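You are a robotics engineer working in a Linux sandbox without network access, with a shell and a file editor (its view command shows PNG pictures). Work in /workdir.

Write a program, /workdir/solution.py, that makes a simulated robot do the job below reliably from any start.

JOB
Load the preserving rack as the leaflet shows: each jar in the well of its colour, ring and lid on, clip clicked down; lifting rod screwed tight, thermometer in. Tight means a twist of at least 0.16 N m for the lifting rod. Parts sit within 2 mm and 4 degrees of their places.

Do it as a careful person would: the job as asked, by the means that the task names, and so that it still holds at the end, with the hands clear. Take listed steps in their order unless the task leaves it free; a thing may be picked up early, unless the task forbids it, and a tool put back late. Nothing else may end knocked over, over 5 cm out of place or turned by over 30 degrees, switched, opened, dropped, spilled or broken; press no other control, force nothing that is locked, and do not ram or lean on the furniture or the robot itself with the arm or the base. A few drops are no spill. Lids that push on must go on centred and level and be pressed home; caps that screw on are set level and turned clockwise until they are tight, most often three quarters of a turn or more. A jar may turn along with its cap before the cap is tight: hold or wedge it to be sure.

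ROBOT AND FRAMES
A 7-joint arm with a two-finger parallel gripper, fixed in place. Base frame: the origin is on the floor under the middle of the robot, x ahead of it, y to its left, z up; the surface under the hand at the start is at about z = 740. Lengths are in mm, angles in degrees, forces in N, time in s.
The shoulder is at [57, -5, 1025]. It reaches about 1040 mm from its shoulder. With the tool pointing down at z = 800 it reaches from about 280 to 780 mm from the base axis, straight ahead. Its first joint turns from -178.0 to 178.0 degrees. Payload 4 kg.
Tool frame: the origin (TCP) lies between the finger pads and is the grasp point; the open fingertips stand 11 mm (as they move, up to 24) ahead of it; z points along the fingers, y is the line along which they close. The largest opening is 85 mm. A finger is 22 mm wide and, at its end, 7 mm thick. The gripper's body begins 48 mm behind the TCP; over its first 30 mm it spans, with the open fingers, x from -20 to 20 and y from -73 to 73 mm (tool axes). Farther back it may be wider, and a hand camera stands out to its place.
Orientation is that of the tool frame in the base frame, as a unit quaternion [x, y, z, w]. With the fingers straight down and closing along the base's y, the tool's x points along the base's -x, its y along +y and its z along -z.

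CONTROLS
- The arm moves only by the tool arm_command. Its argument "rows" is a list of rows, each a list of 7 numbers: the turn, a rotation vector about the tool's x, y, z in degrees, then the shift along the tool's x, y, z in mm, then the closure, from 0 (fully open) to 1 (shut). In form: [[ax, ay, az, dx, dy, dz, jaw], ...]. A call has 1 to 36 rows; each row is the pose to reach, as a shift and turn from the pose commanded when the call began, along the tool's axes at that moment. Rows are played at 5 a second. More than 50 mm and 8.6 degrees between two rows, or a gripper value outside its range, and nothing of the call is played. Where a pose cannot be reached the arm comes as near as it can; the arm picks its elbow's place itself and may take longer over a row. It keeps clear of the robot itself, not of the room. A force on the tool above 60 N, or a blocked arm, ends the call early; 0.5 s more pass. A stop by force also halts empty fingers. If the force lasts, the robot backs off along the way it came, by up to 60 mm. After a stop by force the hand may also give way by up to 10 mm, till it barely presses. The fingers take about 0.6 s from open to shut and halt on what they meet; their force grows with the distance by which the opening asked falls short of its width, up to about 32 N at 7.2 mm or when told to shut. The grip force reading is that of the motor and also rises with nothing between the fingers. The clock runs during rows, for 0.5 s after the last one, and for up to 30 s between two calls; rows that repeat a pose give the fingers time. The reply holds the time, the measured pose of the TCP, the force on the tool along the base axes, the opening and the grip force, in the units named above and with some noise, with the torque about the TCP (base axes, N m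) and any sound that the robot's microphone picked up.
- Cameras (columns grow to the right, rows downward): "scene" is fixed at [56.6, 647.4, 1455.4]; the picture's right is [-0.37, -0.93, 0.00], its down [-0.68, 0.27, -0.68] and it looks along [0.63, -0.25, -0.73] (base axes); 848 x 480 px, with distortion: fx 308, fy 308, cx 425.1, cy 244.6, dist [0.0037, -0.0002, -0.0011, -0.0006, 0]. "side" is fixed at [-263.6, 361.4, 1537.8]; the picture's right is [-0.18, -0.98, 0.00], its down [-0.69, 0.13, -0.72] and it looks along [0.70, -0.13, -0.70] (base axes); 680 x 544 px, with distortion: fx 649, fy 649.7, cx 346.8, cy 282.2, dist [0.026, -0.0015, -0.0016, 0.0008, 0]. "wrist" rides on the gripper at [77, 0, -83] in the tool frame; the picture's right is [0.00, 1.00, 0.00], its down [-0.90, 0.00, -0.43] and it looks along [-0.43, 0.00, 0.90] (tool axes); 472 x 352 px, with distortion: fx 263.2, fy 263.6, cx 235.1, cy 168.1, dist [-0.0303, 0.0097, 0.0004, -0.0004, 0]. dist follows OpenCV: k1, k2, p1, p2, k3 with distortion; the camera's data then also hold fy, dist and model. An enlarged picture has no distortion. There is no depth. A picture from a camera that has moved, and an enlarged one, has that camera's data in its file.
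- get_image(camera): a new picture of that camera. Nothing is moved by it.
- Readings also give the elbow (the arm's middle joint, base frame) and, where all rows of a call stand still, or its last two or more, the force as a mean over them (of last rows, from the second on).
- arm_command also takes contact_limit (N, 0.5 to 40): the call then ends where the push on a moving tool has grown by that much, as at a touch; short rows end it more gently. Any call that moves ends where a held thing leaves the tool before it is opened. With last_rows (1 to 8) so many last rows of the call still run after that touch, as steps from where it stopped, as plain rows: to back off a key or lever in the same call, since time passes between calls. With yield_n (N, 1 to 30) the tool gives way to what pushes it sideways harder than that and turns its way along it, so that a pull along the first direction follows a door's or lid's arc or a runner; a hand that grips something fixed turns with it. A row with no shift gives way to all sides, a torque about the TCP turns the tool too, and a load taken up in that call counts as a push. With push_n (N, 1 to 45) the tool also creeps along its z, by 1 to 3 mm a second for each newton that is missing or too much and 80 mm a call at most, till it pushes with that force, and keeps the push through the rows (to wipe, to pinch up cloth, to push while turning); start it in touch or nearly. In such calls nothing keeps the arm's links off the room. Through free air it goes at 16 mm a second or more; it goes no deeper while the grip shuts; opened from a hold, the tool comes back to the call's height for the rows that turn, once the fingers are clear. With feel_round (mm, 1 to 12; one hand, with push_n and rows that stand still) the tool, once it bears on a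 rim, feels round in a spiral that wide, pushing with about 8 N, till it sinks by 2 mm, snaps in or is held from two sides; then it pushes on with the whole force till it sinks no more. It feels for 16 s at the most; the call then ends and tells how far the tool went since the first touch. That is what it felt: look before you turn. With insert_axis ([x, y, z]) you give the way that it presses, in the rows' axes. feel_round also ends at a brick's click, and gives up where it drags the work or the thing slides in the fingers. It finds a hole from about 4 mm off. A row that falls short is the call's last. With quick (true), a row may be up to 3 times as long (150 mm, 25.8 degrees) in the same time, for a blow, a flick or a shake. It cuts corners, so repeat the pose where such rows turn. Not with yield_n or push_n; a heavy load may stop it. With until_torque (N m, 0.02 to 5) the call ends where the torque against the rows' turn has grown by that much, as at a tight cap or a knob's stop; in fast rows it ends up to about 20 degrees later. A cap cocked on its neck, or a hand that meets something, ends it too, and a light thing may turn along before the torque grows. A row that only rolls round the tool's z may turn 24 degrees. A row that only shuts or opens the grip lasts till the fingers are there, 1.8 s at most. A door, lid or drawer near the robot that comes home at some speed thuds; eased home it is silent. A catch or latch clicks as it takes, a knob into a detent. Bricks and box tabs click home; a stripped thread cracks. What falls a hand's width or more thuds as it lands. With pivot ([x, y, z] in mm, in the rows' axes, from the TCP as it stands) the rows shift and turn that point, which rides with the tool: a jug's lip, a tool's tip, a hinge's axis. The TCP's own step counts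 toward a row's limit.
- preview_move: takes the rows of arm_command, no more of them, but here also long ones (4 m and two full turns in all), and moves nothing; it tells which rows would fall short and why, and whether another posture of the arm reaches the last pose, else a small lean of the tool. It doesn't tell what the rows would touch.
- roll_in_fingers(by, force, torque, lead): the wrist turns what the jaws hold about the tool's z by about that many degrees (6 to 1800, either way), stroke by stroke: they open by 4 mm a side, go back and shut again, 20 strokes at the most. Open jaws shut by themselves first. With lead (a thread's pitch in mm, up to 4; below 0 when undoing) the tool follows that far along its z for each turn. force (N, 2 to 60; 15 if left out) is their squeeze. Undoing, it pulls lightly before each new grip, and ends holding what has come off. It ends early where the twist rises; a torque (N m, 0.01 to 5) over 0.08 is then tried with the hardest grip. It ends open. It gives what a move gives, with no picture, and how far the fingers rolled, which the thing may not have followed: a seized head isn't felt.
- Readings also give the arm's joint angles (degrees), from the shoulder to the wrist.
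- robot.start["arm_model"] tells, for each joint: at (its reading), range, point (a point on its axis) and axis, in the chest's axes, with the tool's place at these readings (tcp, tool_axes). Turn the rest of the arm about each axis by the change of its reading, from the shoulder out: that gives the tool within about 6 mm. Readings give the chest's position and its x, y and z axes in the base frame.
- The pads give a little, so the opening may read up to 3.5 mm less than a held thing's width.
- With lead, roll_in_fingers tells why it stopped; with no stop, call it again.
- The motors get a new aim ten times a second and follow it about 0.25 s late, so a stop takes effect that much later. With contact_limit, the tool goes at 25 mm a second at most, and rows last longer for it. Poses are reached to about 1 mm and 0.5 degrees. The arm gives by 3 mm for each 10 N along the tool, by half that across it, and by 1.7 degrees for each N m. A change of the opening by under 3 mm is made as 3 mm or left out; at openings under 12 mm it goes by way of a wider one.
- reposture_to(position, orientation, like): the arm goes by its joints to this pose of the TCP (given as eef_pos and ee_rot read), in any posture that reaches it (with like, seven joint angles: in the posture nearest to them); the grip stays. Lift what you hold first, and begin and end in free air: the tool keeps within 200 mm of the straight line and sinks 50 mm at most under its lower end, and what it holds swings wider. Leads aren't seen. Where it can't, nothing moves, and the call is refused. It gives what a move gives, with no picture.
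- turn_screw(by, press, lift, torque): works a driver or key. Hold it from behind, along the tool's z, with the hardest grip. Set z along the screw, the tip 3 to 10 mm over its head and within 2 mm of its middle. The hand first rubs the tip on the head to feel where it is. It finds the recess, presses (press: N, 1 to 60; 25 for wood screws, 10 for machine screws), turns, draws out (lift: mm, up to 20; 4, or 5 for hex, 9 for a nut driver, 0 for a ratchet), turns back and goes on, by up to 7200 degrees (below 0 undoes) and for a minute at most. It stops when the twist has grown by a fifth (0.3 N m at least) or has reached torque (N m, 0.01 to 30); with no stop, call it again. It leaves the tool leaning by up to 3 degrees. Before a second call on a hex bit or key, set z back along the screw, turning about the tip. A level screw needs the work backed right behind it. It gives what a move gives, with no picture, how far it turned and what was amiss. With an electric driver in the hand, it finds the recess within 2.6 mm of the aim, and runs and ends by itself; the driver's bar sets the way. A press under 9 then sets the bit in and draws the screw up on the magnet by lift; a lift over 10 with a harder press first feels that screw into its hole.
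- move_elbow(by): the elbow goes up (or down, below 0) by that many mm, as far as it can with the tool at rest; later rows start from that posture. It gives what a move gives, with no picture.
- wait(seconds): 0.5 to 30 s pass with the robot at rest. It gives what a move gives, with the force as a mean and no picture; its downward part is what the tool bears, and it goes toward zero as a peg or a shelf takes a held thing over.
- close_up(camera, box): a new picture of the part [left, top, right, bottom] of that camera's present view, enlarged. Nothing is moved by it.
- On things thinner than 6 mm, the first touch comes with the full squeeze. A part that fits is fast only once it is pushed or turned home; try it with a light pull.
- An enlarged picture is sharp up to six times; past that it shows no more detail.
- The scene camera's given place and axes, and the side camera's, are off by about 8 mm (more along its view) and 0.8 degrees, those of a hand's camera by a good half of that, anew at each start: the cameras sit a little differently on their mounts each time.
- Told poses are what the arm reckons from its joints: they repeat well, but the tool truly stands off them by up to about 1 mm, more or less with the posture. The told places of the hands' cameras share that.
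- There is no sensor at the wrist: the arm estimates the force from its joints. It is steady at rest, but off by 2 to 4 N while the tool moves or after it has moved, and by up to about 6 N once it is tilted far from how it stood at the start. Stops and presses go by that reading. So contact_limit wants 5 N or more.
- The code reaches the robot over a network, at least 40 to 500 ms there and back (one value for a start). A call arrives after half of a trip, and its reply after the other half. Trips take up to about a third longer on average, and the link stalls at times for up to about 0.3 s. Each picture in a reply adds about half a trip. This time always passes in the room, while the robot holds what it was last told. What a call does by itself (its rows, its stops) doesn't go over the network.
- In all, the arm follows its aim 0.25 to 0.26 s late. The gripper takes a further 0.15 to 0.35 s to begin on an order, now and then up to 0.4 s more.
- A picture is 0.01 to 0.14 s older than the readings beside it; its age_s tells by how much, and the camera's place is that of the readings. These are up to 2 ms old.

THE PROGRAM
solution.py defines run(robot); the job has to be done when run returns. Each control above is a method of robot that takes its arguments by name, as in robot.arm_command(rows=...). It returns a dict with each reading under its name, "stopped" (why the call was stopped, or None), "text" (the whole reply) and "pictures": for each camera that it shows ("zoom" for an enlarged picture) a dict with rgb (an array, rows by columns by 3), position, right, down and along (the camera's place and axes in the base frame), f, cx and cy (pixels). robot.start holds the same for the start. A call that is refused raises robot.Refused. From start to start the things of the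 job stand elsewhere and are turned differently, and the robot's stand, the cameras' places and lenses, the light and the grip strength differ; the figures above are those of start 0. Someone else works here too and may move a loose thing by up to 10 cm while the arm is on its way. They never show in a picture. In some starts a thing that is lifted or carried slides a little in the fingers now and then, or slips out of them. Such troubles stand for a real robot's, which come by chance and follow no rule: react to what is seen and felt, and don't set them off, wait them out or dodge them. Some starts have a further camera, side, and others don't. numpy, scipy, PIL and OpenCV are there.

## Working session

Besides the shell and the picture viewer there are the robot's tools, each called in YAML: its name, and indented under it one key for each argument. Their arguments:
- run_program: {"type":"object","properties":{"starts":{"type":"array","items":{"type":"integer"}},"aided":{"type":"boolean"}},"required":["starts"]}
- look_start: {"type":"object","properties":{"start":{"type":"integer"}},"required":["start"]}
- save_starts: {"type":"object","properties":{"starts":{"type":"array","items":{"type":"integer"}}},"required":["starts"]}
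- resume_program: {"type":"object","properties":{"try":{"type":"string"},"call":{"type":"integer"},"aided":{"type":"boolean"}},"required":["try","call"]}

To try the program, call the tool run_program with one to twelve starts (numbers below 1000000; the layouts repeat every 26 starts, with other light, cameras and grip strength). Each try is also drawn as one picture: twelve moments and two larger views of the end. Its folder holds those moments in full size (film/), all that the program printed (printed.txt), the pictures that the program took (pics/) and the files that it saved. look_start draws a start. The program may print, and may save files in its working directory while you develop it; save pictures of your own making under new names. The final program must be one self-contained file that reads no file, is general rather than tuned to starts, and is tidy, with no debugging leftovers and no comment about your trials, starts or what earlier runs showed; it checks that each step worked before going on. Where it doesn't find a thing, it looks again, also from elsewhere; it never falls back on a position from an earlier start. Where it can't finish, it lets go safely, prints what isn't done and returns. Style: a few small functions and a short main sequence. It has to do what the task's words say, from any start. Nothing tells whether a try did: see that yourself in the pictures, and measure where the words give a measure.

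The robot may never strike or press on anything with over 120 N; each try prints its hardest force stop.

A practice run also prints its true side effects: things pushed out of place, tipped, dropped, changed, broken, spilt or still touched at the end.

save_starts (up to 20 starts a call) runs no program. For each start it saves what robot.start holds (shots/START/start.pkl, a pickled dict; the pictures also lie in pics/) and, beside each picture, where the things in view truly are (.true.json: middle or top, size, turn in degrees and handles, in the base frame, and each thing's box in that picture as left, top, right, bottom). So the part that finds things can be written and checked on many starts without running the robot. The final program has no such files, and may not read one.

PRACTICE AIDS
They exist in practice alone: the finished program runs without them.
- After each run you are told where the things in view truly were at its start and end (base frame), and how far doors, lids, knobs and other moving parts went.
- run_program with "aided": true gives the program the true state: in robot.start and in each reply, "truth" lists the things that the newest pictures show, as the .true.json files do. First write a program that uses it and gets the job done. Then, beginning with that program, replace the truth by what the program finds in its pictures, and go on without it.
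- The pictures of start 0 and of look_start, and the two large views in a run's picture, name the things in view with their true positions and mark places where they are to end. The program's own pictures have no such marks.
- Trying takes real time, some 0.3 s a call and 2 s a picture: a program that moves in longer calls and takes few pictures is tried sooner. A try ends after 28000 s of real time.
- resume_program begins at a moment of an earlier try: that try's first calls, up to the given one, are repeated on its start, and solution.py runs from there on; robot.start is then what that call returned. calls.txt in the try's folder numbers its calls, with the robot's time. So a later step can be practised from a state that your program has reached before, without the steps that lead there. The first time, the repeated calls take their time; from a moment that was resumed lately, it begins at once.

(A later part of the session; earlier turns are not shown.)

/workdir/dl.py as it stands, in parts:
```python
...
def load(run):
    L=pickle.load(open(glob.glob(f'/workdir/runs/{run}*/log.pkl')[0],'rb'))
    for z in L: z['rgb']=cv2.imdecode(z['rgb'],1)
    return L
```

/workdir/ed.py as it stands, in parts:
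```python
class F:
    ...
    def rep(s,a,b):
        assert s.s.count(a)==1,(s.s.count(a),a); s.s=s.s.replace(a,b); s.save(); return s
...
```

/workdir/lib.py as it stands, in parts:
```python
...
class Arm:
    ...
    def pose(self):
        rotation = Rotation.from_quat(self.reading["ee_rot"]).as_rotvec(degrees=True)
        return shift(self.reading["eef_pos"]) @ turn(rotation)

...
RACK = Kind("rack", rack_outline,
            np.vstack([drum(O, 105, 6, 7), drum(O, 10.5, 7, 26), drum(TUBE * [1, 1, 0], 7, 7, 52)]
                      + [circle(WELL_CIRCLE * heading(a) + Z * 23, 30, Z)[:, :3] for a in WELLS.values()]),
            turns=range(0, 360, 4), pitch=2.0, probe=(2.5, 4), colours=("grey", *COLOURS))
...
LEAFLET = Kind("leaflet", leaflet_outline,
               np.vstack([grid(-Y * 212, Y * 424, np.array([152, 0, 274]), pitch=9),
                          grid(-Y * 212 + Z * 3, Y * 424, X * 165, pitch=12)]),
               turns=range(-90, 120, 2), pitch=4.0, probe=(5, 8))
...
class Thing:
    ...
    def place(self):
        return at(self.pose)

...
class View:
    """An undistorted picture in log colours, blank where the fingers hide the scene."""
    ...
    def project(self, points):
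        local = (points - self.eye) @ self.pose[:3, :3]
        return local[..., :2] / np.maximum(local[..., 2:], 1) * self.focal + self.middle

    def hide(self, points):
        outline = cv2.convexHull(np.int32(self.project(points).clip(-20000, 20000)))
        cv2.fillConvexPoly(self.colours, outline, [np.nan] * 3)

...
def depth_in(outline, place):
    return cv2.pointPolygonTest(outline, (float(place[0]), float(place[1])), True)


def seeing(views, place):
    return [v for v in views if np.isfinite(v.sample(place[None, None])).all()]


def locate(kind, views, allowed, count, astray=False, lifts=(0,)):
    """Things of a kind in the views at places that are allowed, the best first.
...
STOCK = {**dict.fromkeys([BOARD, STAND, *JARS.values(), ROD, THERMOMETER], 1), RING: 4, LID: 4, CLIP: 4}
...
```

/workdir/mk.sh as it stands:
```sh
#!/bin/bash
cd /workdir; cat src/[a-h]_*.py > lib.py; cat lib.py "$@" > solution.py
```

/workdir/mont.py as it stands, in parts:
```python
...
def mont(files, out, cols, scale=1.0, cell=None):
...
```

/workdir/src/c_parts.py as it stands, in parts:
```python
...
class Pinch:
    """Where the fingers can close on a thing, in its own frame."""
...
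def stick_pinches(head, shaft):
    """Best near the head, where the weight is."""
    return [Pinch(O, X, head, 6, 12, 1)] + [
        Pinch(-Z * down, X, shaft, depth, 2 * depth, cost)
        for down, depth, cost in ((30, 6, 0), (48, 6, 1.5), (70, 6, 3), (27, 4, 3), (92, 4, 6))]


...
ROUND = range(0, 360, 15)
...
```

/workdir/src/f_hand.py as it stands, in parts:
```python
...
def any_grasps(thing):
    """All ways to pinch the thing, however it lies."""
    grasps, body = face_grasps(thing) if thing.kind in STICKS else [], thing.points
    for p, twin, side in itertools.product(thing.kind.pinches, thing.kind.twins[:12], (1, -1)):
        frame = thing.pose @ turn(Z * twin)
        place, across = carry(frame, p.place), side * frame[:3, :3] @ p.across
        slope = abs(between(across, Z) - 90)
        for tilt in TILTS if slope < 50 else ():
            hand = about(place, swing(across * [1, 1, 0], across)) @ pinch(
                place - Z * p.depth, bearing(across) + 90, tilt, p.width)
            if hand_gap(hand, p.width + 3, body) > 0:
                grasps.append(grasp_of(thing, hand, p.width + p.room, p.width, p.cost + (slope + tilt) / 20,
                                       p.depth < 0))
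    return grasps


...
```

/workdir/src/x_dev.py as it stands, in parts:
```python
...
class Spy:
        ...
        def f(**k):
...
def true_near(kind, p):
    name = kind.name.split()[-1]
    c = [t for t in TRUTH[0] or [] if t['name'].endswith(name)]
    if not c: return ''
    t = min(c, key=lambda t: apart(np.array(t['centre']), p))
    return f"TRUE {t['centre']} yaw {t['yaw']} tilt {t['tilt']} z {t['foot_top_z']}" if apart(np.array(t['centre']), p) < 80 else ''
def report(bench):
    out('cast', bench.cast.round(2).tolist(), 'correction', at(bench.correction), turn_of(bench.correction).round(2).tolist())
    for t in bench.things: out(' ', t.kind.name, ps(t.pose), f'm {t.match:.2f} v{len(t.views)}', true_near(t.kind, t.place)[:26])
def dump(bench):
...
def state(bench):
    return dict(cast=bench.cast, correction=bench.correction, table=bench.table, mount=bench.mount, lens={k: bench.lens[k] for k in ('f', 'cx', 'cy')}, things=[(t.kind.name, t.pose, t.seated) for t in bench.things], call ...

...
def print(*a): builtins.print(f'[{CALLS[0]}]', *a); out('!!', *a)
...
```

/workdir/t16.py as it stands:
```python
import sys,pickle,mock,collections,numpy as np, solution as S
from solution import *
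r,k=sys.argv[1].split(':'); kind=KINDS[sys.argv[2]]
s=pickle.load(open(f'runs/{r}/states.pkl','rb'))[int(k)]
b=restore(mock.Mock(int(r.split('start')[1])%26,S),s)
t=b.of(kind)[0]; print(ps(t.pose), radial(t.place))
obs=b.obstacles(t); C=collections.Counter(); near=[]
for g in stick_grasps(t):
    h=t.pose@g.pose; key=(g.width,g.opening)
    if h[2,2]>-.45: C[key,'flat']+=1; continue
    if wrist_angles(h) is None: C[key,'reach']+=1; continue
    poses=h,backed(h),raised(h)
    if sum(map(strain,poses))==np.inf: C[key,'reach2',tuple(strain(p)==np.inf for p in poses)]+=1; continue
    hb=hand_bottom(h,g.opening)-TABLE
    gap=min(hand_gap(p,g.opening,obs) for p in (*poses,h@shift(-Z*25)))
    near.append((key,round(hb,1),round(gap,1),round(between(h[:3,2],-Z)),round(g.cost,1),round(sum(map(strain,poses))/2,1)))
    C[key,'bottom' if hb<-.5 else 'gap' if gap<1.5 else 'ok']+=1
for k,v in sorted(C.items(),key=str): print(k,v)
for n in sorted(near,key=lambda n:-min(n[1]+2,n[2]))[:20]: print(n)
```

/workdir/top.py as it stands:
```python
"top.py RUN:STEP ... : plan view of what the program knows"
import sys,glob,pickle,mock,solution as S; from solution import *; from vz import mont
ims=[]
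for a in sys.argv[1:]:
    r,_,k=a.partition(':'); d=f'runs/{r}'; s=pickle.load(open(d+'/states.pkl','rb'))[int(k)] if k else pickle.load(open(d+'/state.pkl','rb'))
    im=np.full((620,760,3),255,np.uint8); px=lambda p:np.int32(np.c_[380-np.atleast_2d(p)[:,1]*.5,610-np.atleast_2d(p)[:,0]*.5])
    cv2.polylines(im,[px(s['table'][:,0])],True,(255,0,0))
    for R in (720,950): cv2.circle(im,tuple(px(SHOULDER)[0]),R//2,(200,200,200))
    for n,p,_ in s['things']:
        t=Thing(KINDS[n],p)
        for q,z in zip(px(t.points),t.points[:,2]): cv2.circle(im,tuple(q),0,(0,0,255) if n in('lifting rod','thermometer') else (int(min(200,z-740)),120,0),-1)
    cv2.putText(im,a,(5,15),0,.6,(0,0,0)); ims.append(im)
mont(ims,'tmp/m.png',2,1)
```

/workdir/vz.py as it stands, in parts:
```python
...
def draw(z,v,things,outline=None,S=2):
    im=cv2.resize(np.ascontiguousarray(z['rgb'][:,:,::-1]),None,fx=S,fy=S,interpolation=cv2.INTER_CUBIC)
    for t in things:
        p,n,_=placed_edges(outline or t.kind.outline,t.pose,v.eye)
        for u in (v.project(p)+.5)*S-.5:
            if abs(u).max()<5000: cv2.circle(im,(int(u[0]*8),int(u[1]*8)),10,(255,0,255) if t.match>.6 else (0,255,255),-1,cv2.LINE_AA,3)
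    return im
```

```bash
cd /workdir; python t4.py -v 031_start18 | tail -12; python top.py 031_start18 031_start18:16
```

```text
  lower [555.  -3. 767.  45.   1. -88.] err [-0. -0. -6.] [ 0. -0. -0.]
approach clip polar [555.  -2. 794.  -0.  -0.   0.] open 32 cost 0.0 t 13
  lower [580.  27. 845.   0.   0. -77.] err [-0. -0. -6.] [-0.  0.  0.]
STEP 15 seat_clip yellow
approach clip polar [722.  22. 762.   0. -10.   2.] open 76 cost 0.5 t 15
  lower [679.   6. 762.   9.  -5.  60.] err [-0.  0. -6.] [0. 0. 0.]
approach clip polar [676.   5. 763.  39. -22.  61.] open 76 cost 0.0 t 15
  lower [555.  -3. 767.  45.   1. -88.] err [ 0.  0. -6.] [-0. -0. -0.]
approach clip polar [555.  -2. 794.   0.   0.   0.] open 32 cost 0.0 t 15
  lower [608.  19. 845.   0.   0. -69.] err [-0.  0. -6.] [ 0. -0.  0.]
STEP 16 seat_rod
18 FAILS at 16 seat_rod no lifting rod can be taken
```

View /workdir/tmp/m.png

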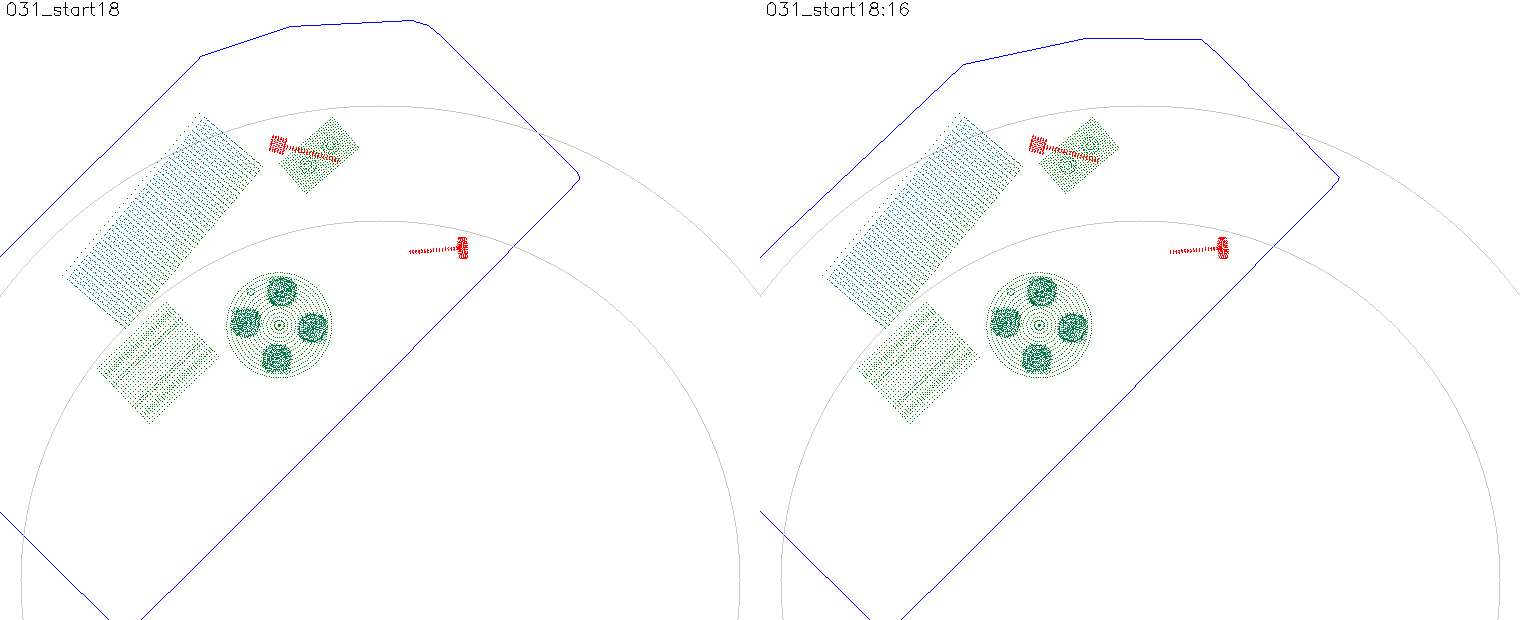

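```bash
cd /workdir; sed -i 's/stick_grasps(t)/any_grasps(t)/' t16.py; python t16.py 031_start18:0 "lifting rod"; python t16.py 031_start18:16 "lifting rod" | tail -20 | head -5
```

```text
[107] [930.6 205.5 756.4] yaw 74.6 tilt 89.3 (np.float64(894.4953412649295), np.float64(13.278415986164399))
[107] ((25.5, 39.5), 'gap') 3
[107] ((25.5, 39.5), 'reach') 10
[107] ((25.5, 39.5), 'reach2', (np.False_, np.False_, True)) 1
[107] ((31, 43), 'bottom') 11
[107] ((31, 43), 'flat') 8
[107] ((31, 43), 'reach') 78
[107] ((31, 43), 'reach2', (np.False_, np.False_, True)) 1
[107] ((8, 16), 'bottom') 1
[107] ((8, 16), 'flat') 10
[107] ((8, 16), 'gap') 19
[107] ((8, 16), 'reach') 102
[107] ((8, 16), 'reach2', (np.False_, np.False_, True)) 1
[107] ((8, 20), 'bottom') 23
[107] ((8, 20), 'flat') 16
[107] ((8, 20), 'gap') 18
[107] ((8, 20), 'reach') 193
[107] ((8, 20), 'reach2', (np.False_, np.False_, True)) 2
[107] ((31, 43), np.float64(-2.3), np.float64(4.1), 36, np.float64(3.5), np.float64(0.3))
[107] ((31, 43), np.float64(-2.4), np.float64(2.4), 45, np.float64(4.2), np.float64(0.4))
[107] ((31, 43), np.float64(-2.5), np.float64(0.2), 52, np.float64(4.7), np.float64(0.8))
[107] ((8, 20), np.float64(2.2), np.float64(-1.2), 31, np.float64(2.0), np.float64(0.3))
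[107] ((8, 16), np.float64(1.9), np.float64(-1.6), 46, np.float64(5.7), np.float64(3.0))
[107] ((8, 16), np.float64(1.9), np.float64(-2.7), 45, np.float64(5.2), np.float64(2.9))
[107] ((8, 16), np.float64(1.9), np.float64(-2.7), 45, np.float64(5.2), np.float64(0.1))
[107] ((8, 20), np.float64(-1.1), np.float64(-3.3), 48, np.float64(3.2), np.float64(2.6))
[107] ((8, 16), np.float64(-2.7), np.float64(-3.5), 60, np.float64(10.5), np.float64(4.7))
[107] ((8, 16), np.float64(4.1), np.float64(-3.5), 52, np.float64(9.7), np.float64(1.4))
[107] ((8, 20), np.float64(-0.9), np.float64(-3.6), 46, np.float64(2.7), np.float64(3.0))
[107] ((8, 20), np.float64(-0.9), np.float64(-3.8), 46, np.float64(2.7), np.float64(0.8))
[107] ((8, 20), np.float64(2.2), np.float64(-4.0), 36, np.float64(2.5), np.float64(0.3))
[107] ((8, 16), np.float64(4.1), np.float64(-4.0), 45, np.float64(9.2), np.float64(0.7))
[107] ((8, 16), np.float64(4.0), np.float64(-4.2), 58, np.float64(10.1), np.float64(1.6))
[107] ((8, 16), np.float64(1.7), np.float64(-4.4), 63, np.float64(10.4), np.float64(1.7))
[107] ((8, 20), np.float64(-1.2), np.float64(-4.5), 46, np.float64(4.2), np.float64(2.8))
[107] ((8, 16), np.float64(0.4), np.float64(-4.6), 55, np.float64(10.0), np.float64(4.9))
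[107] ((8, 20), np.float64(-0.9), np.float64(-4.7), 45, np.float64(2.2), np.float64(2.9))
[107] ((8, 20), np.float64(-0.9), np.float64(-4.7), 45, np.float64(2.2), np.float64(0.1))
[622] ((31, 43), np.float64(-0.2), np.float64(4.6), 35, np.float64(3.5), np.float64(0.3))
[622] ((31, 43), np.float64(-0.3), np.float64(4.0), 45, np.float64(4.2), np.float64(0.4))
[622] ((31, 43), np.float64(-0.5), np.float64(1.7), 52, np.float64(4.7), np.float64(0.8))
[622] ((8, 20), np.float64(2.2), np.float64(-1.3), 31, np.float64(2.0), np.float64(0.3))
[622] ((8, 16), np.float64(2.2), np.float64(-1.6), 46, np.float64(5.7), np.float64(3.7))
```

```bash
cd /workdir; cat ed.py; python - <<'E'
from ed import *
F('c_parts.py').rep("""    return [Pinch(O, X, head, 6, 12, 1)] + [""","""    return [Pinch(O, X, head, 6, 12, 1), Pinch(O, X, head, 3.5, 9, 3)] + [""")
F('f_hand.py').rep("""    for p, twin, side in itertools.product(thing.kind.pinches, thing.kind.twins[:12], (1, -1)):""","""    twins = np.arange(0, 180, 7.5) if thing.kind.twins is ROUND else thing.kind.twins
    for p, twin, side in itertools.product(thing.kind.pinches, twins, (1, -1)):""")
E
python dev.py; time python t4.py 031_start18 031_start8; time python t18.py 0:25; rm -r runs/x*
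```

```text
class F:
    def __init__(s,n): s.n='/workdir/src/'+n.split('/')[-1]; s.s=open(s.n).read()
    def rep(s,a,b):
        assert s.s.count(a)==1,(s.s.count(a),a); s.s=s.s.replace(a,b); s.save(); return s
    def cut(s,a,b,new):
        i=s.s.index(a); j=s.s.index(b,i+1) if b else len(s.s); s.s=s.s[:i]+new+s.s[j:]; s.save(); return s
    def save(s): open(s.n,'w').write(s.s)
18 ok 378Traceback (most recent call last):
  File "/workdir/t4.py", line 23, in <module>
    d=glob.glob(f'/workdir/runs/{r}*')[0]; dry(pickle.load(open(d+'/states.pkl','rb'))[k],int(d.split('start')[1])%26,v,k)
      ~~~~~~~~~~~~~~~~~~~~~~~~~~~~~~~~^^^
IndexError: list index out of range

real	0m17.439s
user	0m17.393s
sys	0m0.236s
Traceback (most recent call last):
  File "/workdir/t18.py", line 4, in <module>
    D=[d for d in sorted(glob.glob('runs/03*')) if 16 in pickle.load(open(d+'/states.pkl','rb'))]
                                                                     ~~~~^^^^^^^^^^^^^^^^^^^^^^
FileNotFoundError: [Errno 2] No such file or directory: 'runs/033_start24/states.pkl'

real	0m0.327s
user	0m0.498s
sys	0m0.032s
rm: cannot remove 'runs/x*': No such file or directory
```

```bash
cd /workdir; ls runs | tr '\n' ' '; du -sh runs; df -h . | tail -1; sed -i "s#glob.glob('runs/03\*')#glob.glob('runs/03[012]*')#" t18.py; time python t18.py 0:25; rm -r runs/x*
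```

```text
003_start0 004_start0 005_start0 006_start0 007_start0 008_start0 009_start0 010_start0 011_start0 012_start0 013_start0 014_start0 015_start0 016_start12 017_start12 018_start12 019_start12 020_start12 021_start12 022_start12 023_start12 024_start1 024_start2 024_start3 024_start4 024_start5 024_start6 025_start1 025_start2 025_start3 025_start4 025_start5 025_start6 026_start4 027_start2 027_start6 027_start7 028_start7 029_start6 030_start0 030_start1 030_start10 030_start3 030_start4 030_start6 030_start8 030_start9 031_start11 031_start13 031_start14 031_start15 031_start16 031_start17 031_start18 031_start19 031_start20 031_start21 032_start14 032_start17 032_start22 032_start23 032_start24 032_start25 032_start26 032_start27 032_start29 032_start32 032_start34 032_start36 033_start24 4.6G	runs
/dev/vda        252G  6.1G   76G   8% /
0 lif r882 dir9 the r908 dir178 12 ok 59
1 lif r838 dir145 the r782 dir-18 12 ok 58
2 lif r905 dir-136 the r864 dir38 12 ok 71
3 lif r859 dir152 the r961 dir133 12 FAILS at 17 seat_thermometer no thermometer can be taken
4 lif r891 dir146 the r831 dir-30 12 FAILS at 16 seat_rod no lifting rod can be taken
5 lif r799 dir63 the r860 dir107 12 ok 70
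6 lif r834 dir-165 the r842 dir-128 12 ok 70
7 lif r915 dir166 the r799 dir-171 12 ok 46
8 lif r834 dir138 the r830 dir-173 12 ok 46
9 lif r964 dir-109 the r966 dir22 12 ok 71
10 lif r784 dir-176 the r881 dir150 12 FAILS at 17 seat_thermometer no thermometer can be taken
11 lif r879 dir91 the r914 dir88 12 ok 70
12 lif r819 dir-40 the r893 dir-164 12 ok 58
13 lif r935 dir-91 the r919 dir-76 12 ok 70
14 lif r880 dir-73 the r940 dir-160 12 FAILS at 16 seat_rod no way to bring the lifting rod to its place
15 lif r951 dir105 the r917 dir157 12 ok 58
16 lif r977 dir-111 the r816 dir-20 12 ok 70
17 lif r923 dir-164 the r853 dir101 12 ok 59
18 lif r923 dir-16 the r979 dir-142 12 FAILS at 17 seat_thermometer no thermometer can be taken
19 lif r983 dir102 the r874 dir61 12 ok 70
20 lif r951 dir-15 the r889 dir155 12 ok 71
21 lif r972 dir-120 the r796 dir-19 12 FAILS at 16 seat_rod no lifting rod can be taken
22 lif r925 dir25 the r866 dir-180 12 ok 70
23 lif r967 dir-25 the r880 dir-35 12 ok 70
24 lif r904 dir-99 the r943 dir126 RAKE
12 ok 77
real	0m53.292s
user	0m53.310s
sys	0m0.136s
```

```bash
cd /workdir; python t18.py 3,4,10,14,18,21 ; cat top.py | head -30; python top.py x3:16 x4:16 x10:16 x14:16 x18:16 x21:16
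```

```text
3 lif r859 dir152 the r961 dir133 12 FAILS at 17 seat_thermometer no thermometer can be taken
4 lif r891 dir146 the r831 dir-30 12 FAILS at 16 seat_rod no lifting rod can be taken
10 lif r784 dir-176 the r881 dir150 12 FAILS at 17 seat_thermometer no thermometer can be taken
14 lif r880 dir-73 the r940 dir-160 12 FAILS at 16 seat_rod no way to bring the lifting rod to its place
18 lif r923 dir-16 the r979 dir-142 12 FAILS at 17 seat_thermometer no thermometer can be taken
21 lif r972 dir-120 the r796 dir-19 12 FAILS at 16 seat_rod no lifting rod can be taken
"top.py RUN:STEP ... : plan view of what the program knows"
import sys,glob,pickle,mock,solution as S; from solution import *; from vz import mont
ims=[]
for a in sys.argv[1:]:
    r,_,k=a.partition(':'); d=f'runs/{r}'; s=pickle.load(open(d+'/states.pkl','rb'))[int(k)] if k else pickle.load(open(d+'/state.pkl','rb'))
    im=np.full((620,760,3),255,np.uint8); px=lambda p:np.int32(np.c_[380-np.atleast_2d(p)[:,1]*.5,610-np.atleast_2d(p)[:,0]*.5])
    cv2.polylines(im,[px(s['table'][:,0])],True,(255,0,0))
    for R in (720,950): cv2.circle(im,tuple(px(SHOULDER)[0]),R//2,(200,200,200))
    for n,p,_ in s['things']:
        t=Thing(KINDS[n],p)
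        for q,z in zip(px(t.points),t.points[:,2]): cv2.circle(im,tuple(q),0,(0,0,255) if n in('lifting rod','thermometer') else (int(min(200,z-740)),120,0),-1)
    cv2.putText(im,a,(5,15),0,.6,(0,0,0)); ims.append(im)
mont(ims,'tmp/m.png',2,1)
```

View /workdir/tmp/m.png

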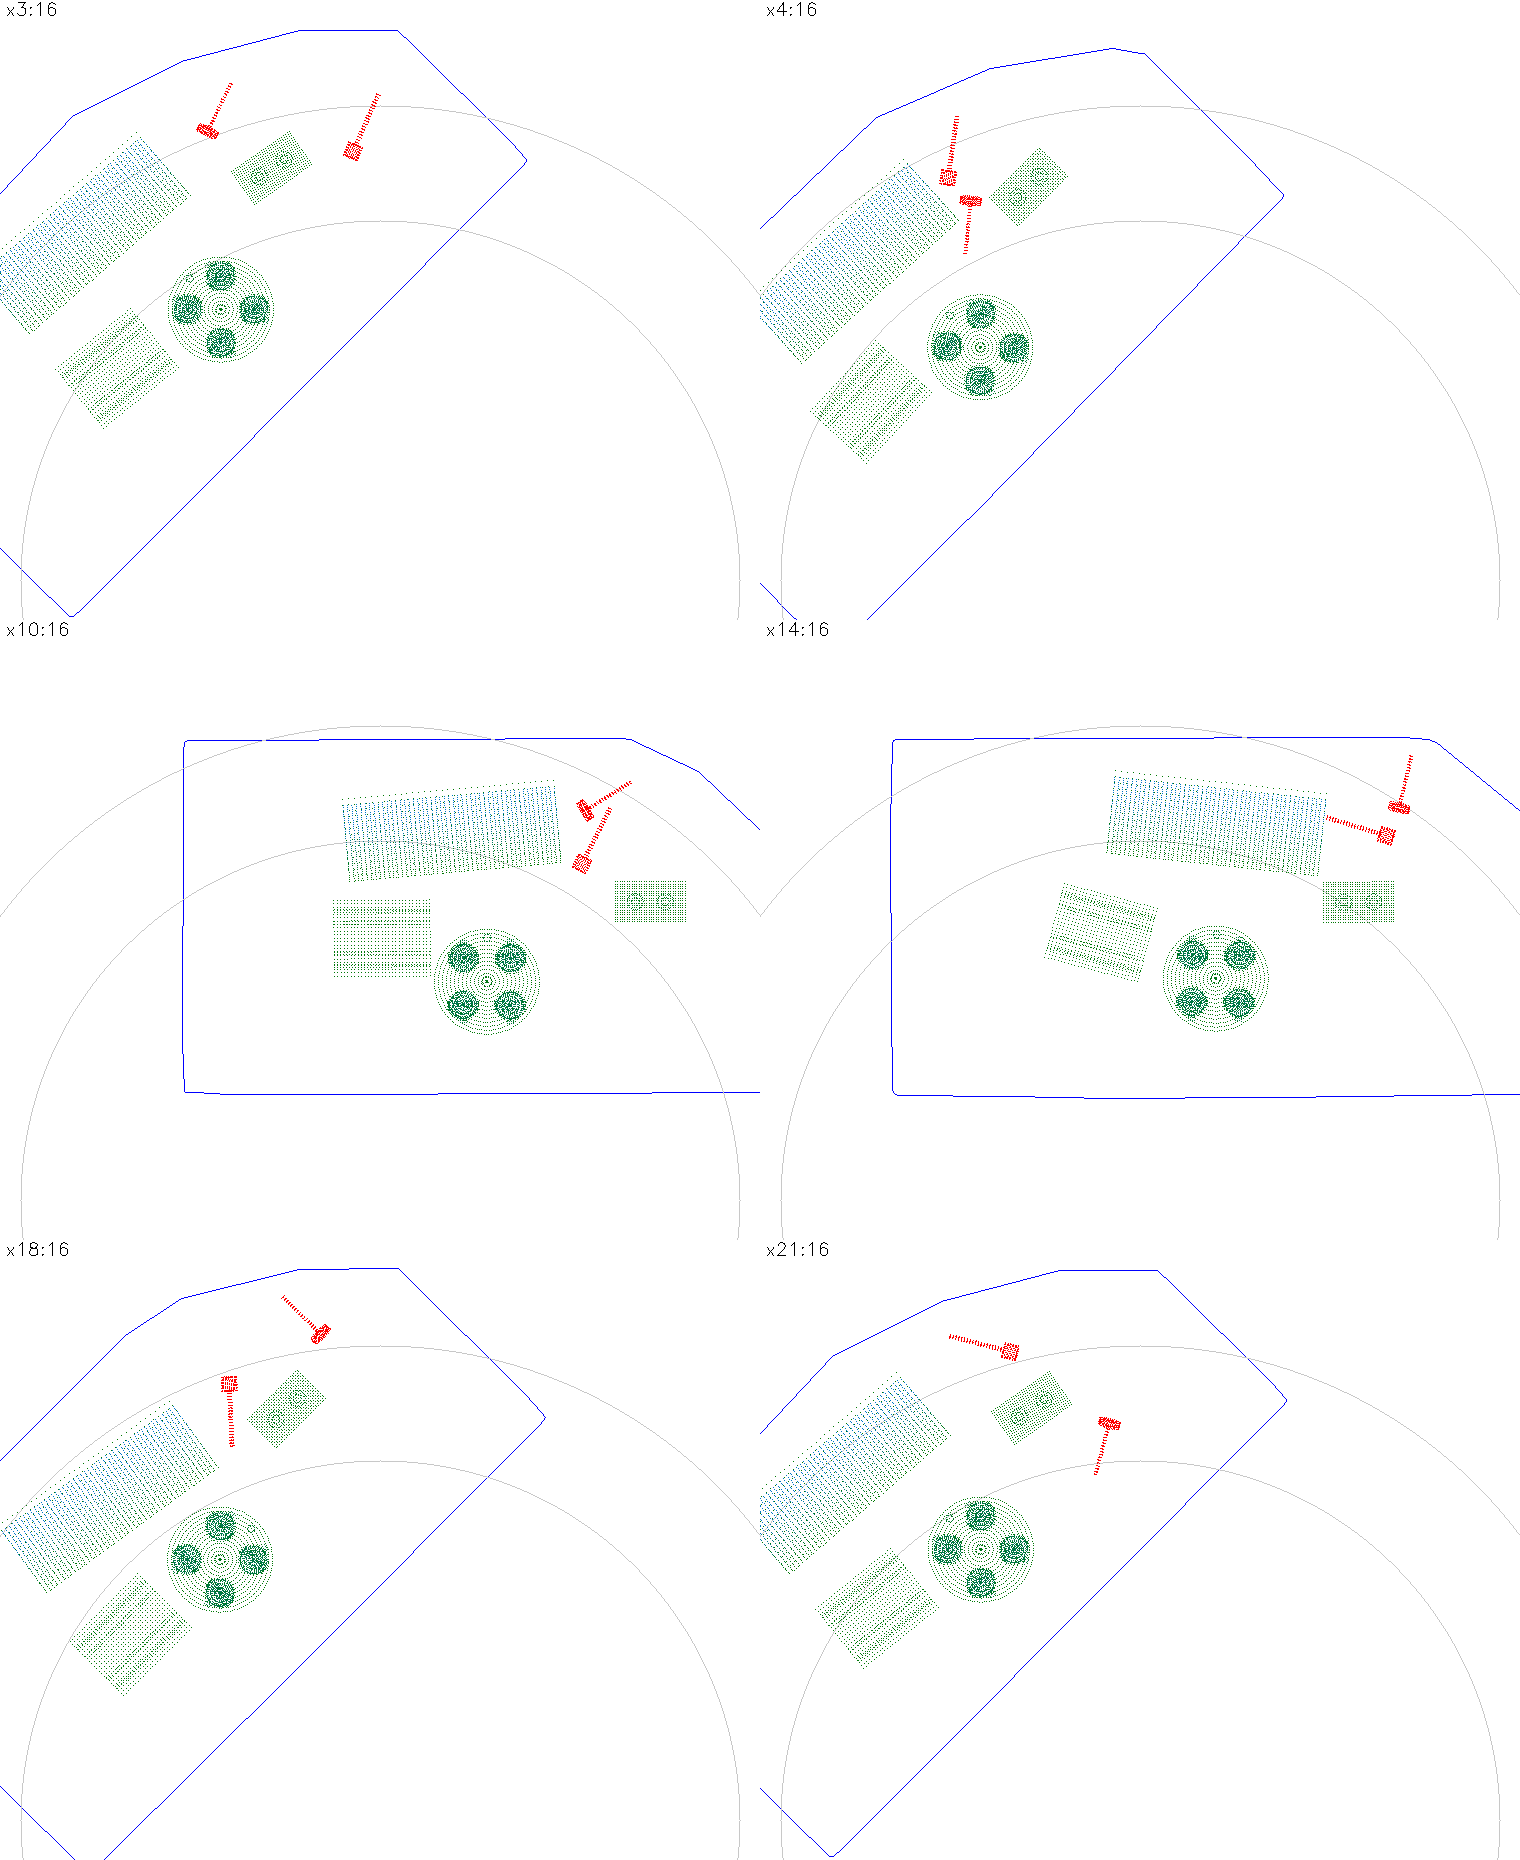

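```bash
cd /workdir; rm -r runs/x*; cat t12.py dl.py vz.py t15.py lg.sh sh.py; ./lg.sh 032_start22 140 175 | cut -c1-220
```

```text
"offline: the survey of a run, with the present code"
import sys; from t8 import *
for r in sys.argv[1:]:
    S,T=tiles(r); L=load(r); W=[View(z,z['tool'],z['width'],np.eye(4)) for z in L[:5]]; cast=colour_cast(W); T=[v for v,z in T]
    P={n:p for n,p,_ in S['things']}; leaf=Thing(LEAFLET,P['leaflet']); s=f'{r}'
    for v in T: v.hide(leaf.points); v.colours-=cast
    for k in (ROD,THERMOMETER,CLIP):
        f=locate(k,T,lambda p:depth_in(S['table'],p)>0 and apart(p,at(P['rack']))>100,STOCK[k],k is not CLIP)
        s+=f' | {k.name[:5]} '+' '.join(f'{t.match*100:.0f}'+(f'(t{between(t.pose[:3,2],Z):.0f}'+(f' z{t.place[2]:.0f}' if k is not CLIP else '')+')') for t in f[:STOCK[k]+1])
    print(s,flush=True)
import pickle,cv2,glob,numpy as np
def load(run):
    L=pickle.load(open(glob.glob(f'/workdir/runs/{run}*/log.pkl')[0],'rb'))
    for z in L: z['rgb']=cv2.imdecode(z['rgb'],1)
    return L
import cv2,numpy as np
from lib import *
from mont import mont
np.set_printoptions(suppress=True,precision=2,linewidth=200)
def draw(z,v,things,outline=None,S=2):
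    im=cv2.resize(np.ascontiguousarray(z['rgb'][:,:,::-1]),None,fx=S,fy=S,interpolation=cv2.INTER_CUBIC)
    for t in things:
        p,n,_=placed_edges(outline or t.kind.outline,t.pose,v.eye)
        for u in (v.project(p)+.5)*S-.5:
            if abs(u).max()<5000: cv2.circle(im,(int(u[0]*8),int(u[1]*8)),10,(255,0,255) if t.match>.6 else (0,255,255),-1,cv2.LINE_AA,3)
    return im
"t15.py RUN x y [from_call] : survey views that show a place"
import sys; from vz import *; from dl import *; import lib
ims=[]
for spec in sys.argv[1:]:
  r,x,y,c,n=spec.split(','); L=load(r); p=np.array([float(x),float(y),750]); k=0
  for z in L:
    if z['call']>int(c) and k<int(n):
        v=View(z,z['tool'],z['width'],z['correction'])
        u=v.project(p)
        if seeing([v],p) and 40<u[0]<430 and 40<u[1]<310:
            s=110*v.focal/np.linalg.norm(v.eye-p)
            im=cv2.getRectSubPix(np.ascontiguousarray(z['rgb'][:,:,::-1]),(int(2*s),int(2*s)),tuple(map(float,u)))
            im=cv2.resize(im,(380,380),interpolation=cv2.INTER_CUBIC); k+=1
            for nm,p0,p1,m in z['fits'][:1]:
                K={k.name:k for k in STOCK}[nm]
                for q in v.project(placed_edges(K.outline,p0,v.eye)[0]): cv2.circle(im,tuple(np.int32((q-u)*190/s+190)),1,(0,255,255),-1)
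            cv2.putText(im,f"{r} {z['call']} {z['name']}",(4,16),0,.5,(0,255,255),1); ims.append(im)
mont(ims,'tmp/m.png',4,1)
#!/bin/bash
# lg.sh RUN from to
awk -v a=$2 -v b=$3 '{n=substr($1,2)+0; if(n>=a&&n<=b)print}' /workdir/runs/$1*/log.txt | sed -E 's/stopped in row/row/; s/   +/ /g; s/\[ +/[/g; s/  +/ /g; s/look_again/look/; s/ t [0-9]+$//; s/-0\. /0 /g; s/\. / /g; s/\.\]/]/g' | cut -c1-${4:-170}
"sh.py RUN first last [cols] [S]: pictures with fits (yellow before, magenta after)"
import sys; from vz import *; from dl import *; import lib
L=load(sys.argv[1]); K={k.name:k for k in (*STOCK,RACK,LEAFLET)}
idx=[int(i) for i in sys.argv[2].split(',')] if ',' in sys.argv[2] else list(range(len(L)))[slice(*[int(x) if x else None for x in sys.argv[2].split(':')])]
ims=[]
for i in idx:
    z=L[i]; v=View(z,z['tool'],z['width'],z['correction'])
    im=draw(z,v,[Thing(K[n],p1,1) for n,p0,p1,m in z['fits'][:1]] if len(sys.argv)<6 else [],S=float(sys.argv[4]) if len(sys.argv)>4 else 1)
    cv2.putText(im,f"{i%len(L)} {z['name']} "+' '.join(f'{m:.2f}' for *_,m in z['fits']),(4,16),0,.55,(0,255,255),2); ims.append(im)
mont(ims,'tmp/m.png',int(sys.argv[3]) if len(sys.argv)>3 else 3,1)
[141] look #42 green jar m 0.57 d [0.4 0.1 0 ] [0 0 0] [381.8 185 740 ] yaw 0.0 tilt 0.0 TRUE [381.0, 185.0, 772.0] yaw 127.0 tilt 0 z [740.0, 804.0]
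[141] look #42 green jar m 0.67 d [-0.1 0 0 ] [0 0 -0] [381.7 185 740 ] yaw -0.0 tilt 0.0 
[146] width 53.2
[148] arm_ [418.9, 127.9, 909.2] F [-0.1, 1.2, 0.0] w 0.0 row 6: the held thing left the tool heard: thud 
[148] !! seat_jar: the green jar did not arrive
[150] repo [484.4, 151.3, 1029.9] F [2.4, -0.8, -0.7] w 0.0 [18.9, 20.3, -0.7, 84.4, 0.3, 75.2, 0.0]
```

```bash
cd /workdir; cat > t19.py <<'E'
"t19.py RUN KIND from to [near]: offline search in the recorded views; near = x,y uses only views that show it, with lifts"
import sys,time; from vz import *; from dl import *
r,name,a,b=sys.argv[1:5]; L=load(r); S=pickle.load(open(glob.glob(f'runs/{r}*')[0]+'/state.pkl','rb'))
K={k.name:k for k in (*STOCK,RACK,LEAFLET)}; kind=[k for n,k in K.items() if n.endswith(name)][0] if name not in K else K[name]
Z_=[z for z in L if int(a)<=z['call']<=int(b)]; V=[View(z,z['tool'],z['width'],z['correction']) for z in Z_]
for v,z in zip(V,Z_): v.colours-=S['cast']; v.z=z; v.hide(Thing(LEAFLET,[p for n,p,_ in S['things'] if n=='leaflet'][0]).points)
near=np.array([*map(float,sys.argv[5].split(',')),750]) if len(sys.argv)>5 else None
if near is not None: V=seeing(V,near)
t=time.time(); f=locate(kind,V,lambda p:depth_in(S['table'],p)>0,STOCK[kind],True,(0,) if near is None else (0,9,20,40,68)); print(len(V),'views',round(time.time()-t),'s')
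ims=[]
for t in f[:6]:
    print(f'{t.match:.2f}',t.place.round(1),'axis',t.pose[:3,2].round(2),'x',t.pose[:3,0].round(2),len(t.views))
    for v in t.views[:2]:
        im=draw(v.z,v,[t]); u=(v.project(t.place)+.5)*2; s=int(220*v.focal/np.linalg.norm(v.eye-t.place))
        im=cv2.resize(cv2.getRectSubPix(im,(2*s,2*s),tuple(map(float,u))),(300,300)); cv2.putText(im,f'{t.match:.2f}',(4,16),0,.6,(0,255,255),2); ims.append(im)
for t in Z_[-1]['truth'] or []:
    if t['name'].endswith(name.split()[-1]): print('true',t['name'],t['centre'],t['yaw'],t['tilt'],t['foot_top_z'])
if ims: mont(ims,'tmp/m.png',6,1)
E
./mk.sh; python t19.py 032_start22 "green jar" 150 200
```

```text
16 views 2 s
0.59 [385.5 193.2 763. ] axis [-0.38  0.92  0.08] x [-0.03  0.08 -1.  ] 2
0.41 [373.8 220.5 740. ] axis [0. 0. 1.] x [ 1. -0.  0.] 3
0.27 [363.8 252.2 757.5] axis [ 0.32 -0.94  0.11] x [ 0.04 -0.1  -0.99] 3
0.00 [351.8 206.8 765.2] axis [0.93 0.37 0.03] x [ 0.03  0.01 -1.  ] 2
0.00 [398.3 225.7 765.2] axis [-0.92 -0.39  0.03] x [-0.03 -0.01 -1.  ] 3
true green baby food jar [373.0, 223.0, 766.0] -169.0 88 [733.0, 800.0]
true orange baby food jar [321.0, -33.0, 772.0] 93.0 0 [740.0, 804.0]
true yellow baby food jar [331.0, -152.0, 772.0] -147.0 0 [740.0, 804.0]
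true purple baby food jar [547.0, -153.0, 779.0] -172.0 0 [747.0, 811.0]
```

View /workdir/tmp/m.png

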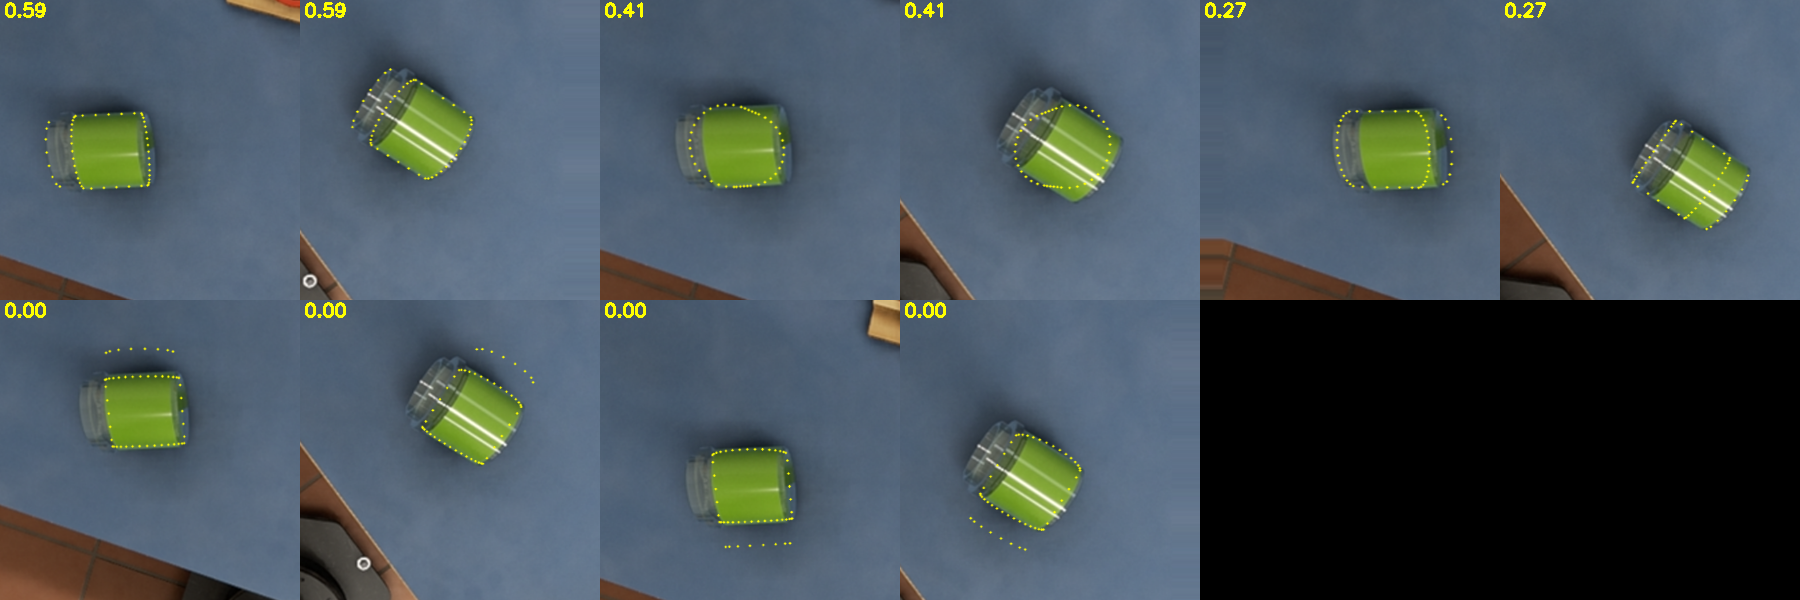

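```bash
cd /workdir; ./lg.sh 032_start26 585 700 | cut -c1-200 | head -20; python t19.py 032_start26 "lifting rod" 592 760; cp tmp/m.png tmp/m1.png; ./lg.sh 032_start14 200 900 | grep -E "STEP|!!|found" | head -30
```

```text
[587] arm_ [242.6, 414.8, 878.1] F [0.5, -2.7, -1.7] w 31.2 row 1: TOUCH 
[587] lower [453 66 878 -39 -6 99] err [0.1 -0.3 0.5] [0 0.1 -0.1]
[589] regauge #95 lifting rod m 0.76 d [0 0 -0] [0.1 0.2 -0.1] [251.7 413.2 876.8] yaw -29.9 tilt 0.3 
[591] arm_ [471.5, 380.6, 1009.6] F [0.2, -1.6, -1.2] w 0.0 row 14: the held thing left the tool heard: thud 
[591] !! seat_rod: the lifting rod did not arrive
[593] repo [390.6, 305.6, 1030.3] F [-0.6, -0.5, -0.8] w 0.0 [40.4, 20.4, -3.0, 84.3, 1.0, 75.2, -0.5]
[662] found lifting rod False 
[662] found thermometer True 1030,74:0.91
55 views 12 s
0.65 [532.8 368.3 761.8] axis [ 0.97 -0.21  0.12] x [ 0.11 -0.02 -0.99] 10
0.59 [1017.2   88.3  755.8] axis [ 0.69 -0.72  0.1 ] x [ 0.07 -0.07 -1.  ] 4
0.42 [473.7 375.6 755.8] axis [ 0.7  -0.71  0.1 ] x [ 0.07 -0.07 -1.  ] 6
0.28 [570.3 360.2 745. ] axis [ 0.97 -0.21 -0.09] x [-0.08  0.02 -1.  ] 11
0.27 [931.5 181.1 738. ] axis [-0.67  0.73 -0.15] x [ 0.11 -0.11 -0.99] 6
0.00 [1044.3   62.6  755.8] axis [ 0.69 -0.72  0.1 ] x [ 0.07 -0.07 -1.  ] 4
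[242] STEP 0 seat_jar purple
[252] !! seat_jar: the purple jar did not arrive
[320] found purple jar False 
[320] found green jar True 322,291:0.75
[320] found orange jar True 332,409:0.77
[320] found yellow jar True 214,659:0.93
[320] found lifting rod True 573,238:0.95
[320] found thermometer False 
[320] found ring False 451,579:0.81 382,645:0.80 323,582:0.77
[320] found lid True 546,51:0.91 686,106:0.89 501,137:0.88 404,213:0.86
[320] found clip True 744,46:1.00 740,393:0.96 925,106:0.96 667,212:0.93
[389] found purple jar True 372,476:0.48
[389] found thermometer False 
[389] found ring False 
[464] found thermometer True 573,238:0.49
[464] found ring False 
[480] STEP 1 seat_jar green
[496] STEP 2 seat_jar orange
[512] STEP 3 seat_jar yellow
[528] STEP 4 seat_ring orange
[558] STEP 5 seat_lid orange
[577] STEP 6 seat_clip orange
[607] !! seat_clip: the clip does not go over the lid
[685] found lifting rod True 573,237:0.84
[685] found thermometer False 
[685] found ring True 398,507:0.98 323,581:0.88 382,644:0.76
[685] found lid True 546,50:0.91 500,137:0.85 686,106:0.84
[685] found clip True 744,46:0.99 272,432:0.97 740,393:0.93 667,212:0.80
[754] found thermometer False 
[820] found thermometer True 841,290:0.53
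```

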